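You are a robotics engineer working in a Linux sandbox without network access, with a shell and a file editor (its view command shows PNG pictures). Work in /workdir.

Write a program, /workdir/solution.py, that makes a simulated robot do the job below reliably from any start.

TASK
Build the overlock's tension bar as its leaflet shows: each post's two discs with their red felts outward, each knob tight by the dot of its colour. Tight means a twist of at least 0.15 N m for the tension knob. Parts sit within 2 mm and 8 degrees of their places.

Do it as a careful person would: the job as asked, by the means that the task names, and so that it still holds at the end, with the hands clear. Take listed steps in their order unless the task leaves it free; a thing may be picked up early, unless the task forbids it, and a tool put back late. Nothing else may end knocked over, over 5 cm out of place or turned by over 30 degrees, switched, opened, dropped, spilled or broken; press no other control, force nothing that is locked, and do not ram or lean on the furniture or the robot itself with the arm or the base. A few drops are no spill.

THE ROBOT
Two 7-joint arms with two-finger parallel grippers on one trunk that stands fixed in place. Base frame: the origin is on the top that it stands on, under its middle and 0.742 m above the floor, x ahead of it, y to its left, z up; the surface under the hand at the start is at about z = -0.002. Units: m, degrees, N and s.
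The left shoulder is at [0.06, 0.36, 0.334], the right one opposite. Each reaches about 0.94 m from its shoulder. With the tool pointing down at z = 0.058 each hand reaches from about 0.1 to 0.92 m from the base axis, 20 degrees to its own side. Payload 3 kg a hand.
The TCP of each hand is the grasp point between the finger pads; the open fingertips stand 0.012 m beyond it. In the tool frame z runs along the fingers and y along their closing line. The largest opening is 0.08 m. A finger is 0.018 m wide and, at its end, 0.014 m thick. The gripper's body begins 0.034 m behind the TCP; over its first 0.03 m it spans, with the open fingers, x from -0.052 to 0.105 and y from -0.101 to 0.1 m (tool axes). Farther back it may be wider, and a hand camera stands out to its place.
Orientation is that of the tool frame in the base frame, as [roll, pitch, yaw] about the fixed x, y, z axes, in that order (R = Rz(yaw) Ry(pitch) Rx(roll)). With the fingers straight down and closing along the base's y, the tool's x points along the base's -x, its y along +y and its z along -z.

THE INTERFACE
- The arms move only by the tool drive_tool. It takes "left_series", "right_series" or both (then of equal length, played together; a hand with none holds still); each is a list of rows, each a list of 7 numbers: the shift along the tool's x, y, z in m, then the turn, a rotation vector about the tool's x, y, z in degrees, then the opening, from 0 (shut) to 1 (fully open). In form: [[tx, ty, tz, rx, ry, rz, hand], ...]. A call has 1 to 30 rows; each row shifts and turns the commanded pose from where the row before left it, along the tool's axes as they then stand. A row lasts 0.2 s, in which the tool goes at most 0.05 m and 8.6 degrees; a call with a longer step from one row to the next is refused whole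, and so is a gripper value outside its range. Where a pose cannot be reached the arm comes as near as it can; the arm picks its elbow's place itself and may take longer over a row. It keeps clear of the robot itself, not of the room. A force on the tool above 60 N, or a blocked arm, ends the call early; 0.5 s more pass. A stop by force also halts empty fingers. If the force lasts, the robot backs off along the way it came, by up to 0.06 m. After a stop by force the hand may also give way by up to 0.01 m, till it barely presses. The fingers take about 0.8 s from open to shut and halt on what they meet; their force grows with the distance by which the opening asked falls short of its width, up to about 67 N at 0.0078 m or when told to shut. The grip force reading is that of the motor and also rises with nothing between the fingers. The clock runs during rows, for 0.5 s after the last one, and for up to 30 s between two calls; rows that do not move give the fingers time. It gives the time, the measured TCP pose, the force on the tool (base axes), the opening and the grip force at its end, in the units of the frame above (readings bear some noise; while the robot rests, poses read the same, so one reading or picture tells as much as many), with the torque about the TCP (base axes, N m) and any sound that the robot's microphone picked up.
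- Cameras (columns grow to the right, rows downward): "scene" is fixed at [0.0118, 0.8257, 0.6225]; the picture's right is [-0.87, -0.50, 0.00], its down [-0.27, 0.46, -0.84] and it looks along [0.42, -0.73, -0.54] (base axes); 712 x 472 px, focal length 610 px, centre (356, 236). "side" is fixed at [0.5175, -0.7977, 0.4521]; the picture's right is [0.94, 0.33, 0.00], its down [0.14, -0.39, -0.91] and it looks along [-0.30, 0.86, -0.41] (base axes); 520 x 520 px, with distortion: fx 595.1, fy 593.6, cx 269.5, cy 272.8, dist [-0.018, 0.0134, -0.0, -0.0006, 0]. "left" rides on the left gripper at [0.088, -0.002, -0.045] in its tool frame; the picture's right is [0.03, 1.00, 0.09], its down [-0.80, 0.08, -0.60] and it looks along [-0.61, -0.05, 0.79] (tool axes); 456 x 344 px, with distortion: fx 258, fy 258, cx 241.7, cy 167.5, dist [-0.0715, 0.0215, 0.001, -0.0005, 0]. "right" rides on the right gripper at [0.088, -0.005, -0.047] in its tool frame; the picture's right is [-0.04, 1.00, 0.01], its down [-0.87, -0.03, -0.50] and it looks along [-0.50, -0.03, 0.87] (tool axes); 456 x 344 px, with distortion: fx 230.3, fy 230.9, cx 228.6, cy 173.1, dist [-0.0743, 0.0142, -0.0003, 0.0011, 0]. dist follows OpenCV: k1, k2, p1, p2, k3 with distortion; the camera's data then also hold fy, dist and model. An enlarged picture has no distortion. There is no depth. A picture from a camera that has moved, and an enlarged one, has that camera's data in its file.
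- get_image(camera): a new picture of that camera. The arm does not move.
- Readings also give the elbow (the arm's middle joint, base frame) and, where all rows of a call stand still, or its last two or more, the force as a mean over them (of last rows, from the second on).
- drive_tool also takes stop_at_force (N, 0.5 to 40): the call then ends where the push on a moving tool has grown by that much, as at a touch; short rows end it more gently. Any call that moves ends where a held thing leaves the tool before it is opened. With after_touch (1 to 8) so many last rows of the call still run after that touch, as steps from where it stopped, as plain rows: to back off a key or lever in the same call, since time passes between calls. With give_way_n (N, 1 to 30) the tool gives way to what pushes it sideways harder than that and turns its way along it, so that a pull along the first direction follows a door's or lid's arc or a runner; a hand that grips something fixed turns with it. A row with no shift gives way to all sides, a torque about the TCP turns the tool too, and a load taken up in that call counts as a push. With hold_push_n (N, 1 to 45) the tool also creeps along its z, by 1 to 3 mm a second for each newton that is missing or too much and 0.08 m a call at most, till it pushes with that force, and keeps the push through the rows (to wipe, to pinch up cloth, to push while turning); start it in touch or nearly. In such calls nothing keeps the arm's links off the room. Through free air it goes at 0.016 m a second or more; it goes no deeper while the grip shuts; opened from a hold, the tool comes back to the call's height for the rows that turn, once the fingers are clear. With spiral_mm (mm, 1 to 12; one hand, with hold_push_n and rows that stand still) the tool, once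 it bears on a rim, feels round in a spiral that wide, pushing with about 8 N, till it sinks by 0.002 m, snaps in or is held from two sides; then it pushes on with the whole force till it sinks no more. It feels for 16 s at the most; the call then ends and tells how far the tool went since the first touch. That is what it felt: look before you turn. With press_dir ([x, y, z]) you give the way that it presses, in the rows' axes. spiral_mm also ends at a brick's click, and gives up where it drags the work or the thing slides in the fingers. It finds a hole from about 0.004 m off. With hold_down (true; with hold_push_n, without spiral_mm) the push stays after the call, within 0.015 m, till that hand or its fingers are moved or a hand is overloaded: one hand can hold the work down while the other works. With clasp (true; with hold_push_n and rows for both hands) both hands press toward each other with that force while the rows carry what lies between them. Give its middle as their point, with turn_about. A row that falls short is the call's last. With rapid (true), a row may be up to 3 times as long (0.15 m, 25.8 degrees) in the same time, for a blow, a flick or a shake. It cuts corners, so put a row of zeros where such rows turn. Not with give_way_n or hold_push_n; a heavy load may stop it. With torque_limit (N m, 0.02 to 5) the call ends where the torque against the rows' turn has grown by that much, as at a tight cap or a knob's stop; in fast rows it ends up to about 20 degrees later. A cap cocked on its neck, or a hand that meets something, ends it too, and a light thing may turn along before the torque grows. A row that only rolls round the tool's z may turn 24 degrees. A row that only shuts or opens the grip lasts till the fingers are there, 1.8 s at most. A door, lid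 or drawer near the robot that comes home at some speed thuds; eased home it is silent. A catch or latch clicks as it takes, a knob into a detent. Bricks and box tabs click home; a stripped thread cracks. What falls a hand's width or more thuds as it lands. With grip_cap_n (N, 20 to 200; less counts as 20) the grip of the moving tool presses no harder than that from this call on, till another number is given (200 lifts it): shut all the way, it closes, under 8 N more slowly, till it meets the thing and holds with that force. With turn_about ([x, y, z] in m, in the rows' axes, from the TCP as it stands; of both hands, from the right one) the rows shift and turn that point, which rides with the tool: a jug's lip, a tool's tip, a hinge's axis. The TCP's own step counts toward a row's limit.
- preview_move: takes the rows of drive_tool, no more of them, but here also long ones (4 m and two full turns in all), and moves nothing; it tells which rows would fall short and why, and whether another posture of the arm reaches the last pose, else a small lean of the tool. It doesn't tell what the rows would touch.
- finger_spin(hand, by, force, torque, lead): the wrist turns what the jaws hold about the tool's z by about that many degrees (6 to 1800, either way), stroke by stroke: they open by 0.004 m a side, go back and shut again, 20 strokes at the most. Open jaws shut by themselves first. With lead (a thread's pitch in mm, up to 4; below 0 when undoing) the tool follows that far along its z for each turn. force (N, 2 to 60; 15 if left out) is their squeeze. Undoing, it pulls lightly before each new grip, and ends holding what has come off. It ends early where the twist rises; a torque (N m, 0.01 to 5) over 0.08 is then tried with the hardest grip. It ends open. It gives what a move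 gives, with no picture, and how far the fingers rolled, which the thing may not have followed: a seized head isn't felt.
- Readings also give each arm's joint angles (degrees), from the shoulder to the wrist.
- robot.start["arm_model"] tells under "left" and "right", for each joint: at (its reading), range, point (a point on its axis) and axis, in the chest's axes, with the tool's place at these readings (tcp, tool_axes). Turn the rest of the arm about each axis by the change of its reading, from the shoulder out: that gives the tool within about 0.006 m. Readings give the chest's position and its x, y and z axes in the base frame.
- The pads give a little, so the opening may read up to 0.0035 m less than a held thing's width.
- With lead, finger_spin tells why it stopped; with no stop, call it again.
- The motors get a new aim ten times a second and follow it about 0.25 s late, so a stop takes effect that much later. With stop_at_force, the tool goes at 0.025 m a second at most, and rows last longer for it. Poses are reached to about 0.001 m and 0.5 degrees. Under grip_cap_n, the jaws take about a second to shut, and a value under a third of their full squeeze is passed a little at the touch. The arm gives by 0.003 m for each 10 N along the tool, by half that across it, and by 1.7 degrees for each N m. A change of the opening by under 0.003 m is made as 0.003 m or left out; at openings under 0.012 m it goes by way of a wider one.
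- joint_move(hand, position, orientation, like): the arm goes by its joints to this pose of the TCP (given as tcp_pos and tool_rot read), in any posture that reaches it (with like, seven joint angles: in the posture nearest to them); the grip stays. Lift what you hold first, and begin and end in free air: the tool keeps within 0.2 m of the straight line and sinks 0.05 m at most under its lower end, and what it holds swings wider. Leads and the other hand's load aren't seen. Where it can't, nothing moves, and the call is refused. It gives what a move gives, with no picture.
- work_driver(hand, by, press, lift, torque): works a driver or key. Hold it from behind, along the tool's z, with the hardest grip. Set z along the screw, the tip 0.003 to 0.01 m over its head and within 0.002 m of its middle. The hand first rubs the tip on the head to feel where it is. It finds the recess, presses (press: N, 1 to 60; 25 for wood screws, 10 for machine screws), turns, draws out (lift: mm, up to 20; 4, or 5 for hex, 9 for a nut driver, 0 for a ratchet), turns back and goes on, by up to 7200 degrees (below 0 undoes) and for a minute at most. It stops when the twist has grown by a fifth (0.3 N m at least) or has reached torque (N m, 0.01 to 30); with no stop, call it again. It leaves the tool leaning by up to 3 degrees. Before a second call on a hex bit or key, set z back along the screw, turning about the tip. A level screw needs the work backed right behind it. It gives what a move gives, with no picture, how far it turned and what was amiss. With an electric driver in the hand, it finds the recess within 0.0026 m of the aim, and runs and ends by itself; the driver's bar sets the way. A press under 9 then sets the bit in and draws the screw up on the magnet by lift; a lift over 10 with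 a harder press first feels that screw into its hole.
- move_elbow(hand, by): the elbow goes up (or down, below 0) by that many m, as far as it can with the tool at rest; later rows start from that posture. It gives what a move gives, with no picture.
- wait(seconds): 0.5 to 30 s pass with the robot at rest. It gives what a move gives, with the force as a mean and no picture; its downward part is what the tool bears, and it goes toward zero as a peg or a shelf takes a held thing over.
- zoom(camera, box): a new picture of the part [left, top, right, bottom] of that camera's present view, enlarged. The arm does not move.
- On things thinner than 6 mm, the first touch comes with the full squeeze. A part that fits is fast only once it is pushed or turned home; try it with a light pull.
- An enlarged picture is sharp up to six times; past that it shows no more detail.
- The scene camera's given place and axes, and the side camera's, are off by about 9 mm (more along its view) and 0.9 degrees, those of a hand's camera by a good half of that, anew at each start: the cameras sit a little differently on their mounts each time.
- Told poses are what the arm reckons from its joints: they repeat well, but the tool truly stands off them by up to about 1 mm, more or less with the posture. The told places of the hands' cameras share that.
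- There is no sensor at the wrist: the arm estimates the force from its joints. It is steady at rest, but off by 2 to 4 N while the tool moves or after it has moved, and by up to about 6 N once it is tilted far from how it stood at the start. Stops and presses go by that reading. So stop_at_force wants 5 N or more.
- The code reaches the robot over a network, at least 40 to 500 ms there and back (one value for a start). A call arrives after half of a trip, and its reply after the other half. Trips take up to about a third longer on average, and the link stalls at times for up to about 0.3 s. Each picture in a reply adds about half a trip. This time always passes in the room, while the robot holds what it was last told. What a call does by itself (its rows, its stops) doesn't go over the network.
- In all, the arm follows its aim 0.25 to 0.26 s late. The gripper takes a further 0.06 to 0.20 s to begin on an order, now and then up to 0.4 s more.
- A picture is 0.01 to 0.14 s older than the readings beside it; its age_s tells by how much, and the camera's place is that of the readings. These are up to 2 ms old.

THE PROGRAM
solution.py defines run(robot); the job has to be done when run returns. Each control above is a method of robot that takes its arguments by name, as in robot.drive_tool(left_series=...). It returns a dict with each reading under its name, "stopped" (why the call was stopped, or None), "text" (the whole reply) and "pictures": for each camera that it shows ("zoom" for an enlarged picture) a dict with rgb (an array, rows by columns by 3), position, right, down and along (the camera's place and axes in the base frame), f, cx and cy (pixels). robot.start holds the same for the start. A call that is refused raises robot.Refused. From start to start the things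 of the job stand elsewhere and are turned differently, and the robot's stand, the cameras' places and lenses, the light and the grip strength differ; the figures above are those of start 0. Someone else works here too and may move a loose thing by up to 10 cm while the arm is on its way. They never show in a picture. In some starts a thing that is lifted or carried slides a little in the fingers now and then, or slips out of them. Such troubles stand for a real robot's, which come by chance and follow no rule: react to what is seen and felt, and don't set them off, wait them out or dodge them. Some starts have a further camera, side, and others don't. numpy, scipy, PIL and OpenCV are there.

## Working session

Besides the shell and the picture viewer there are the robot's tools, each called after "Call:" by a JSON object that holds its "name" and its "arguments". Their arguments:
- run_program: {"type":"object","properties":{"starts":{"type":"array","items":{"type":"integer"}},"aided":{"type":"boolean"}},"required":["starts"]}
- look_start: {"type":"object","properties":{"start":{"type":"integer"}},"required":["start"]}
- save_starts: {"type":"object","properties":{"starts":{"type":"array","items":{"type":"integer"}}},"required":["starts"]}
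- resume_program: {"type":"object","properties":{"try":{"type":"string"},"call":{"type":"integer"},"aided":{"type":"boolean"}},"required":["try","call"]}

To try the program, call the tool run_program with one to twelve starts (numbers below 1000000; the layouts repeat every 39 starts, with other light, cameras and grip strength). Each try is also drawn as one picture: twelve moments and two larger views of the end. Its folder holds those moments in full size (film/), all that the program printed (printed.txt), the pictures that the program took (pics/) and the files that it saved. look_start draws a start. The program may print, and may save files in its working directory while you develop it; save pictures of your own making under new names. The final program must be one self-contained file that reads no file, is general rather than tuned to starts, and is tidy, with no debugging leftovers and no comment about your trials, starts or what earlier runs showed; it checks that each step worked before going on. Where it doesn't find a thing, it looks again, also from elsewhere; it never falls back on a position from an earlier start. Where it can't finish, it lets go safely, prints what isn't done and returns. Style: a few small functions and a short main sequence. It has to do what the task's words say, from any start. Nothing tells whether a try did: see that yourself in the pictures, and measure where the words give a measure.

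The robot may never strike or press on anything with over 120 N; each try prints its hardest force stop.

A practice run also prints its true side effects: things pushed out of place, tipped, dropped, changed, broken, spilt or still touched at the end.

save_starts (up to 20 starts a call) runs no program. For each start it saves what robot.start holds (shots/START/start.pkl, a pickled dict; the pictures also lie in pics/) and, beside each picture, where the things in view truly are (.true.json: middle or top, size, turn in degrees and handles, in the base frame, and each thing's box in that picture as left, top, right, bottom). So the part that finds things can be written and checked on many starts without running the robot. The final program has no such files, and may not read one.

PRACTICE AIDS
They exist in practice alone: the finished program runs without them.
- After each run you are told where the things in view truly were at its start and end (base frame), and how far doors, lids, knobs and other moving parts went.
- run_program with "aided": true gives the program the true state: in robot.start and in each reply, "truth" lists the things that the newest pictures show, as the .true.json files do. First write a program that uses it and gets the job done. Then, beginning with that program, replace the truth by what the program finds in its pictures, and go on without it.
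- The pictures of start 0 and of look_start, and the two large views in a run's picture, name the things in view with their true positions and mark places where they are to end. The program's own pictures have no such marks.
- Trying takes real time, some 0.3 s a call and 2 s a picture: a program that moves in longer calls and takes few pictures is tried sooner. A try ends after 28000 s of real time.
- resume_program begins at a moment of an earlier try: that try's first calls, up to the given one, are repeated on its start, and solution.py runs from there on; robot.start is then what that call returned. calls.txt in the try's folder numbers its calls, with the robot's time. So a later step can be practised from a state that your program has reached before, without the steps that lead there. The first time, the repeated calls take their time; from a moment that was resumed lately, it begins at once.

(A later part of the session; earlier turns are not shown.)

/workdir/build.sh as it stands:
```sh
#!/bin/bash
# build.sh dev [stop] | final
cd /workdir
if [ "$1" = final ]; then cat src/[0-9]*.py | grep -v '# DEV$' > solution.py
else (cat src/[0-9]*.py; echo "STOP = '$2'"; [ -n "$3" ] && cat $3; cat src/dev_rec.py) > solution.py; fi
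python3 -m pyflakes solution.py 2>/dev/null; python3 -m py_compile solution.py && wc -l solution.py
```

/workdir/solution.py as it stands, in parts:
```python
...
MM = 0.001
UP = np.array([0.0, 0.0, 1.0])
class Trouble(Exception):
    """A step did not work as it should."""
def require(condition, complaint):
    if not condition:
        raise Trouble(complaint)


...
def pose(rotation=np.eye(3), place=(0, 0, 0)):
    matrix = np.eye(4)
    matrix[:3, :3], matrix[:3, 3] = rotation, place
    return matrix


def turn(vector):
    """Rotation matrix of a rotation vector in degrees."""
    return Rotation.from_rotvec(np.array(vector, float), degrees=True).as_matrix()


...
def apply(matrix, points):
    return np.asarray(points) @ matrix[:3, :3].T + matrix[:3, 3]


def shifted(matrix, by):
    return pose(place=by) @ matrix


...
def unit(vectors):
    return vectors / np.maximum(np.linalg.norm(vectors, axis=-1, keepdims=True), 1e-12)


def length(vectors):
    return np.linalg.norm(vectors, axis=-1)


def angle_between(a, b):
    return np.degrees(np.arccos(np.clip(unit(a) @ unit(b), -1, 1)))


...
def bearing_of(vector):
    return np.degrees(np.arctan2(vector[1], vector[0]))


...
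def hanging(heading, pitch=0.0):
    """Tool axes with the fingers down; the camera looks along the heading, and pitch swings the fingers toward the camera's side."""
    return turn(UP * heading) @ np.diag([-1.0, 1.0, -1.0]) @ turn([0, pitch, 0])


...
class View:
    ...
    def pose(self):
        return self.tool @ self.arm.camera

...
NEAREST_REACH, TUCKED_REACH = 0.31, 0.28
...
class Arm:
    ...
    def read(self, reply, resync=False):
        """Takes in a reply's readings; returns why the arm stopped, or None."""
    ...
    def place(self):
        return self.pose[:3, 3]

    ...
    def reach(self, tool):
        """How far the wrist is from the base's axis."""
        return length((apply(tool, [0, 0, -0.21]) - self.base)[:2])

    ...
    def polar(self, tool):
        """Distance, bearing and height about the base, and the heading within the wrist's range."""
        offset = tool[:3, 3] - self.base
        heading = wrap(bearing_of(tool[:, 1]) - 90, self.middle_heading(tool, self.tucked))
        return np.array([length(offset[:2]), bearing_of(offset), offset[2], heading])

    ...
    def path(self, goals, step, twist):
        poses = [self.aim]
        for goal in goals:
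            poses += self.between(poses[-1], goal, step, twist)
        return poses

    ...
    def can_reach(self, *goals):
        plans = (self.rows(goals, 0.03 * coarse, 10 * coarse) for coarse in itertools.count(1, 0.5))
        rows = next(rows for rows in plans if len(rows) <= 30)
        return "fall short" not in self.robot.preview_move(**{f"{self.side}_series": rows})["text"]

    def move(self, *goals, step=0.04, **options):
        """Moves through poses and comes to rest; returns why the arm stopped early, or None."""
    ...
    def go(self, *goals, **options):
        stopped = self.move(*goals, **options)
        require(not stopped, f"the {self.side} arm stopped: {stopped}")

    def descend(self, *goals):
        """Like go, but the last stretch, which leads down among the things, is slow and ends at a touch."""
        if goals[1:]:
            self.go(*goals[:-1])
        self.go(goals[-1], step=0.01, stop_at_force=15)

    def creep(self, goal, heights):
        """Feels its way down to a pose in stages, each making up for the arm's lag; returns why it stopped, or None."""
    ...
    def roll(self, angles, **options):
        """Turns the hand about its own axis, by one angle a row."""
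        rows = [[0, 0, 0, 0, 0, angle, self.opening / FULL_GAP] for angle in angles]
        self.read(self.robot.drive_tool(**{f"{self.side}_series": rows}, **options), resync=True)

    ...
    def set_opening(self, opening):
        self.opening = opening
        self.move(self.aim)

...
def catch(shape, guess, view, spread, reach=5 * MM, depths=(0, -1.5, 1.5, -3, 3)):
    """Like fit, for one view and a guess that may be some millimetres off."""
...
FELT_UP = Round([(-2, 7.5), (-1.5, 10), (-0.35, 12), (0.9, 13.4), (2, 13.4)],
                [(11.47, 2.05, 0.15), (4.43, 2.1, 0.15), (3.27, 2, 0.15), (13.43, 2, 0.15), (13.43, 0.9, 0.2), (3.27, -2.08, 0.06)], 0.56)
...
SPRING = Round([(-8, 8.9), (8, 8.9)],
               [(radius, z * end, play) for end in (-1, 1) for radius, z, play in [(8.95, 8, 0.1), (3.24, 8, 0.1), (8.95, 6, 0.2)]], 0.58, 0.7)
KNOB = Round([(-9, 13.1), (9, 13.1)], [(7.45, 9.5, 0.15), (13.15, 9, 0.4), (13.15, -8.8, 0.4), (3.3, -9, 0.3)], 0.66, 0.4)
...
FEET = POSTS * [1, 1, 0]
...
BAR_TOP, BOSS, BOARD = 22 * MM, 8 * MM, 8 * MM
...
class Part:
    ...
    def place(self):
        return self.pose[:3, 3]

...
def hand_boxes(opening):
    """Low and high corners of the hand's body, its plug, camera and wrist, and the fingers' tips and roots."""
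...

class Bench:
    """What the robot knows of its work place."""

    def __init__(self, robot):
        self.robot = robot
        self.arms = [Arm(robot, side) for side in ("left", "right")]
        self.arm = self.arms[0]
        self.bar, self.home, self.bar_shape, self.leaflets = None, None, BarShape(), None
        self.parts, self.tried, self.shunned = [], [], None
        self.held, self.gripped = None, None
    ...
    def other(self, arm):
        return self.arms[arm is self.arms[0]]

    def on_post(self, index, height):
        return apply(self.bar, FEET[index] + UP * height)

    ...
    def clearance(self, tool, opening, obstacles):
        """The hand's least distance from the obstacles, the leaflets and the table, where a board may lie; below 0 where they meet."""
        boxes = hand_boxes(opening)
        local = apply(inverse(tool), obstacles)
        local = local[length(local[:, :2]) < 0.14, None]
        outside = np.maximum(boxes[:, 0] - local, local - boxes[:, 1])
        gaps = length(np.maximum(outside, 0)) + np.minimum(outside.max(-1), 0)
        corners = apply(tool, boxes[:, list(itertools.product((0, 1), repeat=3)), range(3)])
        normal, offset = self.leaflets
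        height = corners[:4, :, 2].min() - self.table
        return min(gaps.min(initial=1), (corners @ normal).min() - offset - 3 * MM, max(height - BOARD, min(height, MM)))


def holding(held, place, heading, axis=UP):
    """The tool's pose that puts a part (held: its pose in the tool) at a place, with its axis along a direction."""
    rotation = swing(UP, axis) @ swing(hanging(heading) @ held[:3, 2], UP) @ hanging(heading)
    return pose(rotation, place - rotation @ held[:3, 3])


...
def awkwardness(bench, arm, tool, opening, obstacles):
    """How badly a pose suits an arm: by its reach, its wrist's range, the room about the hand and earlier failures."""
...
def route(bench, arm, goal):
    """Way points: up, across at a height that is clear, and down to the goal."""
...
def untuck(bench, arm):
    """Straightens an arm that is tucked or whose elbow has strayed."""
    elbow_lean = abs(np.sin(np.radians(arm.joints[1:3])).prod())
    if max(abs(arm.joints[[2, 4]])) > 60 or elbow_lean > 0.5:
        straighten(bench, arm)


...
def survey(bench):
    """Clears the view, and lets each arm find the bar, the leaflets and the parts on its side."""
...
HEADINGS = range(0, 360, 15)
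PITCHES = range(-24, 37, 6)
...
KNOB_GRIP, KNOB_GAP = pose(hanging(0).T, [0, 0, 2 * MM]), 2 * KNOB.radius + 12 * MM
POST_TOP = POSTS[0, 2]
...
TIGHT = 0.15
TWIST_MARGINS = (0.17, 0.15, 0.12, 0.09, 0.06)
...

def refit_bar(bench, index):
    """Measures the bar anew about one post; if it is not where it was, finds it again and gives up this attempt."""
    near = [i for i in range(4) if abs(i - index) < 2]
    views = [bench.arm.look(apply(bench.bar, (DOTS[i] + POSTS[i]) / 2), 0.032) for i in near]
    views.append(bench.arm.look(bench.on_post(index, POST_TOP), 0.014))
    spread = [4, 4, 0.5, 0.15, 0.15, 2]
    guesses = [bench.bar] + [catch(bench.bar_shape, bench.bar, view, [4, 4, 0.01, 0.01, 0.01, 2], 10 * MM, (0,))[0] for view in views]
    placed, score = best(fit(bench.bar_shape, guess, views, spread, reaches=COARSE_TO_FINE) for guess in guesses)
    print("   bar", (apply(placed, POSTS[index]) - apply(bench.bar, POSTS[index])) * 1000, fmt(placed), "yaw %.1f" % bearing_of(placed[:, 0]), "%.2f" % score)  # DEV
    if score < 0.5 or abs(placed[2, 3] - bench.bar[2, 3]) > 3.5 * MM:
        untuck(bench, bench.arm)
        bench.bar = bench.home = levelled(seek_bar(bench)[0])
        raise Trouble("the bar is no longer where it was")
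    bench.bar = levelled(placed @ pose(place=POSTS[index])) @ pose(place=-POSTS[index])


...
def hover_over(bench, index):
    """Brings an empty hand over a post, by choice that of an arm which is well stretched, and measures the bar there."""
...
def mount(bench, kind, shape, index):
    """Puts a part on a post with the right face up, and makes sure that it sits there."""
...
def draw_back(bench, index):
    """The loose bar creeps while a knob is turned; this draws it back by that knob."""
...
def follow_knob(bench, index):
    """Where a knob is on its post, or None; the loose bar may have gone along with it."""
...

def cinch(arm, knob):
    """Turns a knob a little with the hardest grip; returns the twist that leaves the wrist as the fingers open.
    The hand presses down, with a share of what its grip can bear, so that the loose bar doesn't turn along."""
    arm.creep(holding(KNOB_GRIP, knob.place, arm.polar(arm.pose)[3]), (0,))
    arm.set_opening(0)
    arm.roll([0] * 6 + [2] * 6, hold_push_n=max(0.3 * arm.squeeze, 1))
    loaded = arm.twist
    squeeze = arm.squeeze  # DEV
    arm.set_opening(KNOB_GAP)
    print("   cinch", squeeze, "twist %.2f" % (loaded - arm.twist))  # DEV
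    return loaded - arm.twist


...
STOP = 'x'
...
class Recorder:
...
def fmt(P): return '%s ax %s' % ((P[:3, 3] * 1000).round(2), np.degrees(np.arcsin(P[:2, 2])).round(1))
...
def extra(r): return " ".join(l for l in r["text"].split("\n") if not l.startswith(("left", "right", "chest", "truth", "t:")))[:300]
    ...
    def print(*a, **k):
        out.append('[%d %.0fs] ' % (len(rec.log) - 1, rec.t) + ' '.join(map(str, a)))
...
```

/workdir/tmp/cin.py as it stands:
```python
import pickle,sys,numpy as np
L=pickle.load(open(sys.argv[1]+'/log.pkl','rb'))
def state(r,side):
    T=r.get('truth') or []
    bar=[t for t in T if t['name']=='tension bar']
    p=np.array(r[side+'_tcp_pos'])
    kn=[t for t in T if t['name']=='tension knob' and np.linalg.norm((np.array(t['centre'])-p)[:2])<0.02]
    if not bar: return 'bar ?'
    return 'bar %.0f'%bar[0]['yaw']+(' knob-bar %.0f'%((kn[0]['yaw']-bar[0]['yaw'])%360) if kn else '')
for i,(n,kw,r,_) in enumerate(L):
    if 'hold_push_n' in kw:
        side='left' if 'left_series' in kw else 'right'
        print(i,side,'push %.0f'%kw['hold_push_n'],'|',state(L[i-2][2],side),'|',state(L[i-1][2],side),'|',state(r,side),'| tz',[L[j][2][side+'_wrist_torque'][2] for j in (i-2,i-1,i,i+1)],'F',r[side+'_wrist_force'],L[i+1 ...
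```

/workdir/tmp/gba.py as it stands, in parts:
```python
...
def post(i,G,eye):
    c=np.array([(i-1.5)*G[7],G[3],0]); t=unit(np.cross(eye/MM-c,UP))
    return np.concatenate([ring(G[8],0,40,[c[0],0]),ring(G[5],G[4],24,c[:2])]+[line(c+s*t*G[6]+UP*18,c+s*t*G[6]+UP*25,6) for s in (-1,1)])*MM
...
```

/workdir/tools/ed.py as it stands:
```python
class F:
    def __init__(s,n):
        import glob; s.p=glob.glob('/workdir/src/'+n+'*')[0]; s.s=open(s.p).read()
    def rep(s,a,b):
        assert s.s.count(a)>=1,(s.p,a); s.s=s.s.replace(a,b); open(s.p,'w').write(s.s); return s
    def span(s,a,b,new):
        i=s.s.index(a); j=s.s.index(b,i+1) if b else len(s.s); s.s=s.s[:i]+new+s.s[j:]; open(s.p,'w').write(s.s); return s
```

```bash
cd /workdir && cp tmp/final_v5.py solution.py; awk '/TIGHTEN/{p=1} p' runs/076_start2033/out.txt | grep -E "TIGHTEN|spin|cinch|drawn|yaw|on post|: it|: the [a-z]* [a-z]* (no|stopped)" | sed 's/  */ /g; s/ax \[[^]]*\]//; s/head pan, tilt: \[[^]]*\]//' | cut -c1-200; python tmp/cin.py runs/076_start2033
```

```text
[552 759s] TIGHTEN 0
[557 762s] bar [ 0.3718 -0.2129 -0.0682] [335.82 36.36 13.61]  yaw -102.8 0.94
[558 762s] on post yellow knob [ 0.31 0.06 46.57]  0.95
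[561 810s] spin right [356.7 123.6 60. ] [ 78.9 31.3 -19. 122.5 20. 28.5 119.8] fingers rolled: 720.0 strokes: 5
[563 812s] on post yellow knob [ 1.67 -0.31 45.37]  0.91
[565 863s] spin right [357.4 123.9 58.9] [ 79.4 31.7 -19.6 122.2 22.3 28.9 118.4] fingers rolled: 720.0 strokes: 5
[567 864s] on post yellow knob [ 0.78 1.3 43.57]  0.91
[569 923s] spin right [358. 122.3 58.1] [ 45.3 30.7 12.3 121.8 -13.4 29.7 -7.9] fingers rolled: 620.0 strokes: 6 stopped: the twist at the wrist rose to the torque asked for
[571 924s] on post yellow knob [ 3.06 1.43 40.83]  0.94
[576 934s] cinch 27.0 twist 0.33
[593 956s] bar [-7.4742 2.5624 -0.1707] [330.59 32.44 13.4 ]  yaw -100.7 0.42
[599 963s] the red knob on the red post: the bar is no longer where it was
[606 969s] bar [ 0.1309 0.0375 -0.7845] [326.92 33.33 13.07]  yaw -109.0 0.80
[618 982s] on post red knob [ 0.43 -0.58 46.83]  0.93
[618 982s] TIGHTEN 1
[624 987s] bar [-0.4793 0.3042 0.318 ] [326.44 33.65 13.37]  yaw -108.9 0.91
[625 987s] on post red knob [ 0.36 0.31 46.81]  0.95
[628 1037s] spin right [337.3 61.1 60.6] [ 79.9 24.5 -20.5 134.9 20.7 23.5 117.5] fingers rolled: 720.0 strokes: 5
[630 1038s] on post red knob [-0.19 0.57 45.45]  0.89
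[632 1091s] spin right [336.9 59.5 59.9] [ 79.6 24.4 -20.1 135.4 21.5 22.7 117.5] fingers rolled: 720.0 strokes: 5
[634 1092s] on post red knob [ 1.8 0.15 43.45]  0.89
[636 1150s] spin right [336.4 57.7 57.4] [ 49.3 22.9 6.3 136.1 -6.7 21.4 -22.7] fingers rolled: 602.0 strokes: 6 stopped: the twist at the wrist rose to the torque asked for
[638 1151s] on post red knob [ 3.02 0.34 40.88]  0.96
[643 1161s] cinch 27.1 twist 0.33
[660 1183s] bar [-4.6239 2.0107 0.0922] [323.7 29.55 13.44]  yaw -113.3 0.83
[674 1198s] on post green knob [-0.14 -0.09 46.55]  0.92
[674 1198s] TIGHTEN 2
[680 1201s] bar [-0.004 0.2517 0.0187] [323.71 29.83 13.49]  yaw -113.5 0.92
[681 1201s] on post green knob [ 0.22 0.14 46.68]  0.95
[684 1251s] spin right [311.6 -1.3 60.2] [ 77.8 17.4 -19. 147.8 19.1 16.1 116.8] fingers rolled: 720.0 strokes: 5
[686 1252s] on post green knob [ 0.68 -0.6 45.6 ]  0.87
[687 1254s] the bar is drawn back [5.8906 3.2633 0. ]
[690 1308s] spin right [316.2 3.3 59.2] [ 77.9 18.3 -19.2 146.5 20. 17. 116.6] fingers rolled: 720.0 strokes: 5
[692 1309s] on post green knob [-4.96 3.18 43.21]  0.88
[694 1368s] spin right [315.6 2. 58.1] [ 47.9 17.2 5.7 146.6 -6.3 17.3 -14.9] fingers rolled: 602.0 strokes: 6 stopped: the twist at the wrist rose to the torque asked for
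[696 1369s] on post green knob [ 2.2 1.06 41.13]  0.94
[701 1379s] cinch 26.6 twist 0.23
[705 1387s] cinch 27.1 twist 0.20
[709 1395s] cinch 27.2 twist 0.29
[725 1417s] bar [9.5382 1.4288 0.1821] [335.5 32.33 13.73]  yaw -112.1 0.46
[731 1424s] the blue knob on the blue post: the bar is no longer where it was
[737 1431s] bar [-0.5634 0.8903 0.1463] [330.25 31.7 13.57]  yaw -119.7 0.86
[751 1446s] on post blue knob [ 0.51 0.09 46.31]  0.93
[751 1446s] TIGHTEN 3
[757 1457s] bar [-1.3613 -0.8716 -0.2915] [329.61 30.46 13.36]  yaw -120.2 0.99
[758 1457s] on post blue knob [-0.36 -0.13 46.54]  0.94
[761 1506s] spin left [282.4 -47. 60.1] [ -4.1 38.8 57.9 137.9 -62.2 37.1 -181.4] fingers rolled: 720.0 strokes: 5
[763 1507s] on post blue knob [ 0.01 -0.35 44.5 ]  0.96
[765 1559s] spin left [285. -44.9 57.7] [ -3.9 38.5 57. 138.1 -62.6 36. -181.3] fingers rolled: 720.0 strokes: 5
[767 1560s] on post blue knob [-2.68 0.54 42.84]  0.95
[769 1618s] spin left [286.3 -44.9 56.8] [ 23.6 23.6 31.5 141.6 -34.1 21.3 -34.5] fingers rolled: 601.0 strokes: 6 stopped: the twist at the wrist rose to the torque asked for
[771 1619s] on post blue knob [-4.63 0.19 41.03]  0.92
[776 1630s] cinch 27.1 twist 0.13
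[780 1637s] cinch 27.1 twist 0.26
[784 1645s] cinch 26.7 twist 0.16
[788 1653s] cinch 27.1 twist 0.23
[792 1661s] cinch 26.8 twist 0.13
[793 1663s] the bar is drawn back [-2.1449 -6.5126 0. ]
[796 1680s] spin left [283.5 -49.9 53.1] [ 13.1 28.8 41.5 139.3 -46.9 26. -87.7] fingers rolled: 64.0 strokes: 3 stopped: the twist at the wrist rose to the torque asked for
[798 1682s] on post blue knob [ 6.51 1.4 41.04]  0.92
[803 1692s] cinch 27.0 twist 0.31
[807 1699s] cinch 27.3 twist 0.18
[811 1707s] cinch 27.1 twist 0.28
575 right push 8 | bar -108 knob-bar 16 | bar -108 knob-bar 16 | bar -109 knob-bar 6 | tz [0.08, 0.03, 0.52, 0.19] F [0.7, -1.8, 6.9] [-0.2, -2.7, 0.1] dz 0.1
642 right push 8 | bar -113 knob-bar 281 | bar -113 knob-bar 281 | bar -113 knob-bar 270 | tz [0.04, 0.07, 0.49, 0.16] F [1.1, -1.1, 7.0] [1.0, -2.0, -0.2] dz 0.0
700 right push 8 | bar -114 knob-bar 21 | bar -115 knob-bar 22 | bar -115 knob-bar 11 | tz [0.03, 0.08, 0.36, 0.13] F [0.3, -0.6, 7.6] [-0.2, 0.3, -0.3] dz 0.0
704 right push 8 | bar -115 knob-bar 11 | bar -115 knob-bar 11 | bar -116 knob-bar 7 | tz [0.22, 0.13, 0.27, 0.07] F [-1.6, -1.7, 6.5] [-1.7, -2.1, 0.5] dz -0.2
708 right push 8 | bar -116 knob-bar 7 | bar -116 knob-bar 7 | bar -120 knob-bar 7 | tz [0.01, -0.02, 0.44, 0.15] F [-0.8, -4.0, 7.1] [-0.5, -3.4, -0.9] dz -0.2
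775 left push 8 | bar -124 | bar -124 | bar -133 | tz [-0.1, -0.15, 0.0, -0.13] F [-0.3, -1.0, 4.3] [-0.6, 0.4, -1.9] dz -0.1
779 left push 8 | bar -133 | bar -133 | bar -142 | tz [-0.02, 0.05, 0.22, -0.04] F [-2.2, -0.1, 5.4] [-0.5, 0.0, -1.6] dz -0.1
783 left push 8 | bar -142 | bar -142 | bar -153 | tz [0.0, 0.02, 0.15, -0.01] F [0.3, -0.8, 7.0] [0.9, 0.0, -0.1] dz 0.1
787 left push 8 | bar -153 | bar -153 | bar -158 | tz [-0.06, -0.01, 0.16, -0.07] F [-0.8, 0.1, 11.1] [-0.4, -0.5, 1.1] dz -0.2
791 left push 8 | bar -158 | bar -158 | bar -163 | tz [-0.02, -0.07, 0.13, 0.0] F [0.9, -0.4, 7.4] [0.7, 0.4, 0.2] dz 0.0
802 left push 8 | bar 165 | bar 165 | bar 159 | tz [-0.19, -0.13, 0.21, -0.1] F [-0.6, 0.4, 9.1] [-0.3, -0.4, 0.2] dz -0.1
806 left push 8 | bar 159 | bar 159 | bar 147 | tz [-0.02, -0.03, 0.23, 0.05] F [-0.9, 1.5, 9.0] [-0.5, 0.2, -0.3] dz -0.4
810 left push 8 | bar 147 | bar 147 | bar 137 | tz [0.02, 0.05, 0.23, -0.05] F [0.2, 0.1, 9.0] [1.1, 0.0, 0.0] dz -0.1
```

View /workdir/runs/076_start2033/film/11_1715s.png

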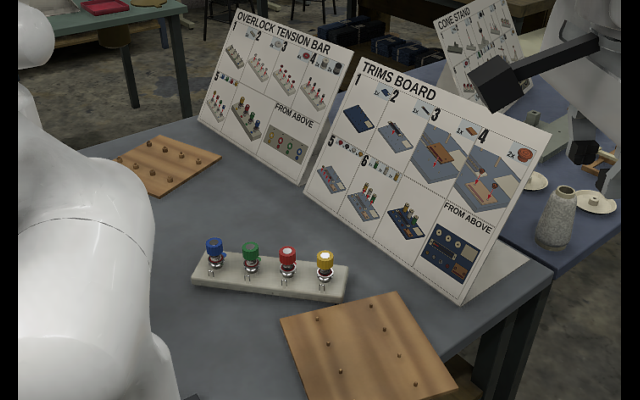

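```bash
cd /workdir && python - <<'E'
import sys; sys.path.insert(0,'tools')
from ed import *
f=F('50')
f.rep('''class Bench:
''','''def corners_of(boxes):
    return boxes[:, list(itertools.product((0, 1), repeat=3)), range(3)]


class Bench:
''').rep('''apply(tool, boxes[:, list(itertools.product((0, 1), repeat=3)), range(3)])''','''apply(tool, corners_of(boxes))''')
f=F('70')
f.rep('''def refit_bar(bench, index):
    """Measures the bar anew about one post; if it is not where it was, finds it again and gives up this attempt."""''','''def refit_bar(bench, index, turns=(0,)):
    """Measures the bar anew about one post, round which it may have turned; if it is not there, finds it again and gives up this attempt."""''')
f.rep('''    guesses = [bench.bar] + [catch(''','''    guesses = [bench.bar @ pose(turn(UP * angle), FEET[index]) @ pose(place=-FEET[index]) for angle in turns]
    guesses += [catch(''')
f.span('def cinch(arm, knob):',None,'''def screw_down(bench, index):
    """Spins a knob down its post until the twist rises, and leaves the open fingers about it."""
    hover_over(bench, index)
    arm, knob = bench.arm, follow_knob(bench, index)
    if not knob:
        bench.bar_shape.stacks[index] = BOSS + 4 * FELT_UP.half + 2 * SPRING.half
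        raise Trouble("it has come off")
    for turns in range(10):
        stopped = arm.creep(holding(KNOB_GRIP, knob.place, arm.polar(arm.pose)[3]), (0,) if turns else (0.022, 0))
        require(not stopped or arm.place[2] < knob.place[2] + 6 * MM, "something keeps the fingers from it")
        if turns:
            draw_back(bench, index)
        reply = bench.robot.finger_spin(hand=arm.side, by=720, lead=1.0, torque=TIGHT)
        arm.read(reply, resync=True)
        print("   spin", arm.side, arm.place * 1000, arm.joints, extra(reply))  # DEV
        arm.set_opening(KNOB_GAP)
        knob = follow_knob(bench, index)
        require(knob, "it got away from the fingers")
        if reply["stopped"] and knob.place[2] < bench.on_post(index, 42.5 * MM)[2]:
            return knob
    raise Trouble("it does not go down")


def cinch(arm, knob):
    """Turns a knob a little with the hardest grip; returns the twist that leaves the wrist as the fingers open.
    The hand presses down, with a share of what its grip can bear, to steady the loose bar."""
    arm.creep(holding(KNOB_GRIP, knob.place, arm.polar(arm.pose)[3]), (0,))
    arm.set_opening(0)
    arm.roll([0] * 6 + [2] * 6, hold_push_n=max(0.3 * arm.squeeze, 1))
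    loaded = arm.twist
    squeeze = arm.squeeze  # DEV
    arm.set_opening(KNOB_GAP)
    twist = loaded - arm.twist
    print("   cinch", arm.side, squeeze, "twist %.2f" % twist)  # DEV
    arm.roll([-6] * 2)
    return twist


def pose_beside(bench, arm, place, other, pitches):
    """The best pose for a hand at a place while the other hand is at another: its cost, how far it bulges that way, and the pose."""
    toward, obstacles = unit((other - place) * [1, 1, 0]), bench.obstacles(arm, place)
    crossing, options = 6 * unit(arm.base - place) @ toward, []
    for twist, pitch in itertools.product(HEADINGS, pitches):
        tool = pose(hanging(bearing_of(toward) + twist, pitch), place)
        bulge = ((apply(tool, corners_of(hand_boxes(KNOB_GAP))) - place) @ toward).max()
        cost = awkwardness(bench, arm, tool, KNOB_GAP, obstacles) + 50 * (arm.reach(tool) < NEAREST_REACH)
        options.append((cost + crossing + 50 * bulge, bulge, tool))
    return min(options, key=lambda option: option[0])


def two_hand_plans(bench, index):
    """The ways, best first, to have one hand about a knob and the other about the farthest post: the first's arm, and each arm's pose."""
    knob, far = bench.on_post(index, bench.bar_shape.stacks[index] - 7 * MM), bench.on_post(3 if index < 2 else 0, POST_TOP - 2 * MM)
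    plans = []
    for arm in bench.arms:
        helper = bench.other(arm)
        costs, bulges, tools = zip(pose_beside(bench, arm, knob, far, [0]), pose_beside(bench, helper, far, knob, PITCHES))
        print("   plan", arm.side, np.round(costs, 1), np.round(bulges, 3), [(round(a.reach(t), 2), round(angle_between(t[:3, 2], -UP))) for a, t in zip((arm, helper), tools)])  # DEV
        if sum(costs) < 16 and sum(bulges) < length(knob - far) - 20 * MM:
            plans.append((sum(costs), arm, dict(zip((arm, helper), tools))))
    return [plan[1:] for plan in sorted(plans, key=lambda plan: plan[0])]


def bring_hands(bench, tools):
    """Brings both hands from rest to their poses, the one nearer to the trunk first; returns whether they got there."""
    for arm in sorted(tools, key=lambda arm: tools[arm][0, 3]):
        ways = route(bench, arm, tools[arm])
        if not arm.can_reach(*ways):
            print("   no way", arm.side, bench.robot.last["text"][:300])  # DEV
            return False
        arm.descend(*ways)
    return True


def rest_hands(bench):
    """Opens both hands and sends them to rest, the one farther from the trunk first."""
    for arm in sorted(bench.arms, key=lambda arm: -arm.place[0]):
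        arm.set_opening(KNOB_GAP)
        arm.move(*route(bench, arm, arm.rest))


def hold_bar(bench, index):
    """Readies one hand for a knob and, where there is room for both, lets the other one hold the bar by its farthest post."""
    untuck(bench, bench.arm)
    for arm, tools in two_hand_plans(bench, index):
        rest_hands(bench)
        if bring_hands(bench, tools):
            bench.arm = arm
            bench.other(arm).set_opening(0)
            print("   HELD", [(a.side, a.joints) for a in bench.arms], bench.other(arm).gap)  # DEV
            return
    print("   ALONE")  # DEV
    rest_hands(bench)
    hover_over(bench, index)


def tighten(bench, kind, index):
    """Screws a knob down until the twist is measured with a margin; one that has come off is put on again first."""
    print("TIGHTEN", index)  # DEV
    if bench.bar_shape.stacks[index] < POST_TOP:
        mount(bench, kind, KNOB, index)
    knob, arm = screw_down(bench, index), bench.arm
    arm.roll([-8] * 8)
    twist = cinch(arm, knob)
    twist *= STOP != "both"  # DEV
    arm.go(shifted(arm.aim, UP * 0.035), step=0.01)
    if twist > TIGHT + TWIST_MARGINS[0]:
        return
    refit_bar(bench, index, range(-30, 1, 5))
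    try:
        hold_bar(bench, index)
        knob = follow_knob(bench, index)
        require(knob and any(cinch(bench.arm, knob) > TIGHT + margin for margin in TWIST_MARGINS[1:]), "it is not tight yet")
    finally:
        rest_hands(bench)
''')
E
cat > tmp/two.py <<'E'
def scan(*a, **k): pass
def run(robot):
    bench = Bench(robot)
    survey(bench)
    res = []
    for index in range(4):
        bench.bar_shape.stacks[:] = [0.05 if i <= index else 0.032 for i in range(4)]
        print("INDEX", index, fmt(bench.bar), bearing_of(bench.bar[:, 0]))
        ok = '-'
        try:
            for arm, tools in two_hand_plans(bench, index):
                rest_hands(bench)
                ok = 'n'
                if bring_hands(bench, tools):
                    ok = 'Y'
                    arm.roll([2] * 6); print("  roll", extra(robot.last)); arm.roll([-6] * 2)
                    print("   HELD", [(a.side, a.joints, ((a.place - tools[a][:3, 3]) * 1000).round(1), robot.last[a.side + "_wrist_force"]) for a in bench.arms])
                    robot.get_image(camera="scene")
                    break
        except Trouble as t:
            print("TROUBLE", t); ok = 'T'
        rest_hands(bench)
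        print("   rest", [a.joints for a in bench.arms])
        res.append(ok)
    print("RES", ''.join(res), "yaw %.0f" % bearing_of(bench.bar[:, 0]))
E
./build.sh dev x tmp/two.py; sed -i 's/^    finally:\n        rec.save/&/' solution.py; cat >> solution.py <<'E'
_run2 = run
def run(robot):
    _run2(robot)
    raise SystemExit(1)
E
```

```text
1689 solution.py
```

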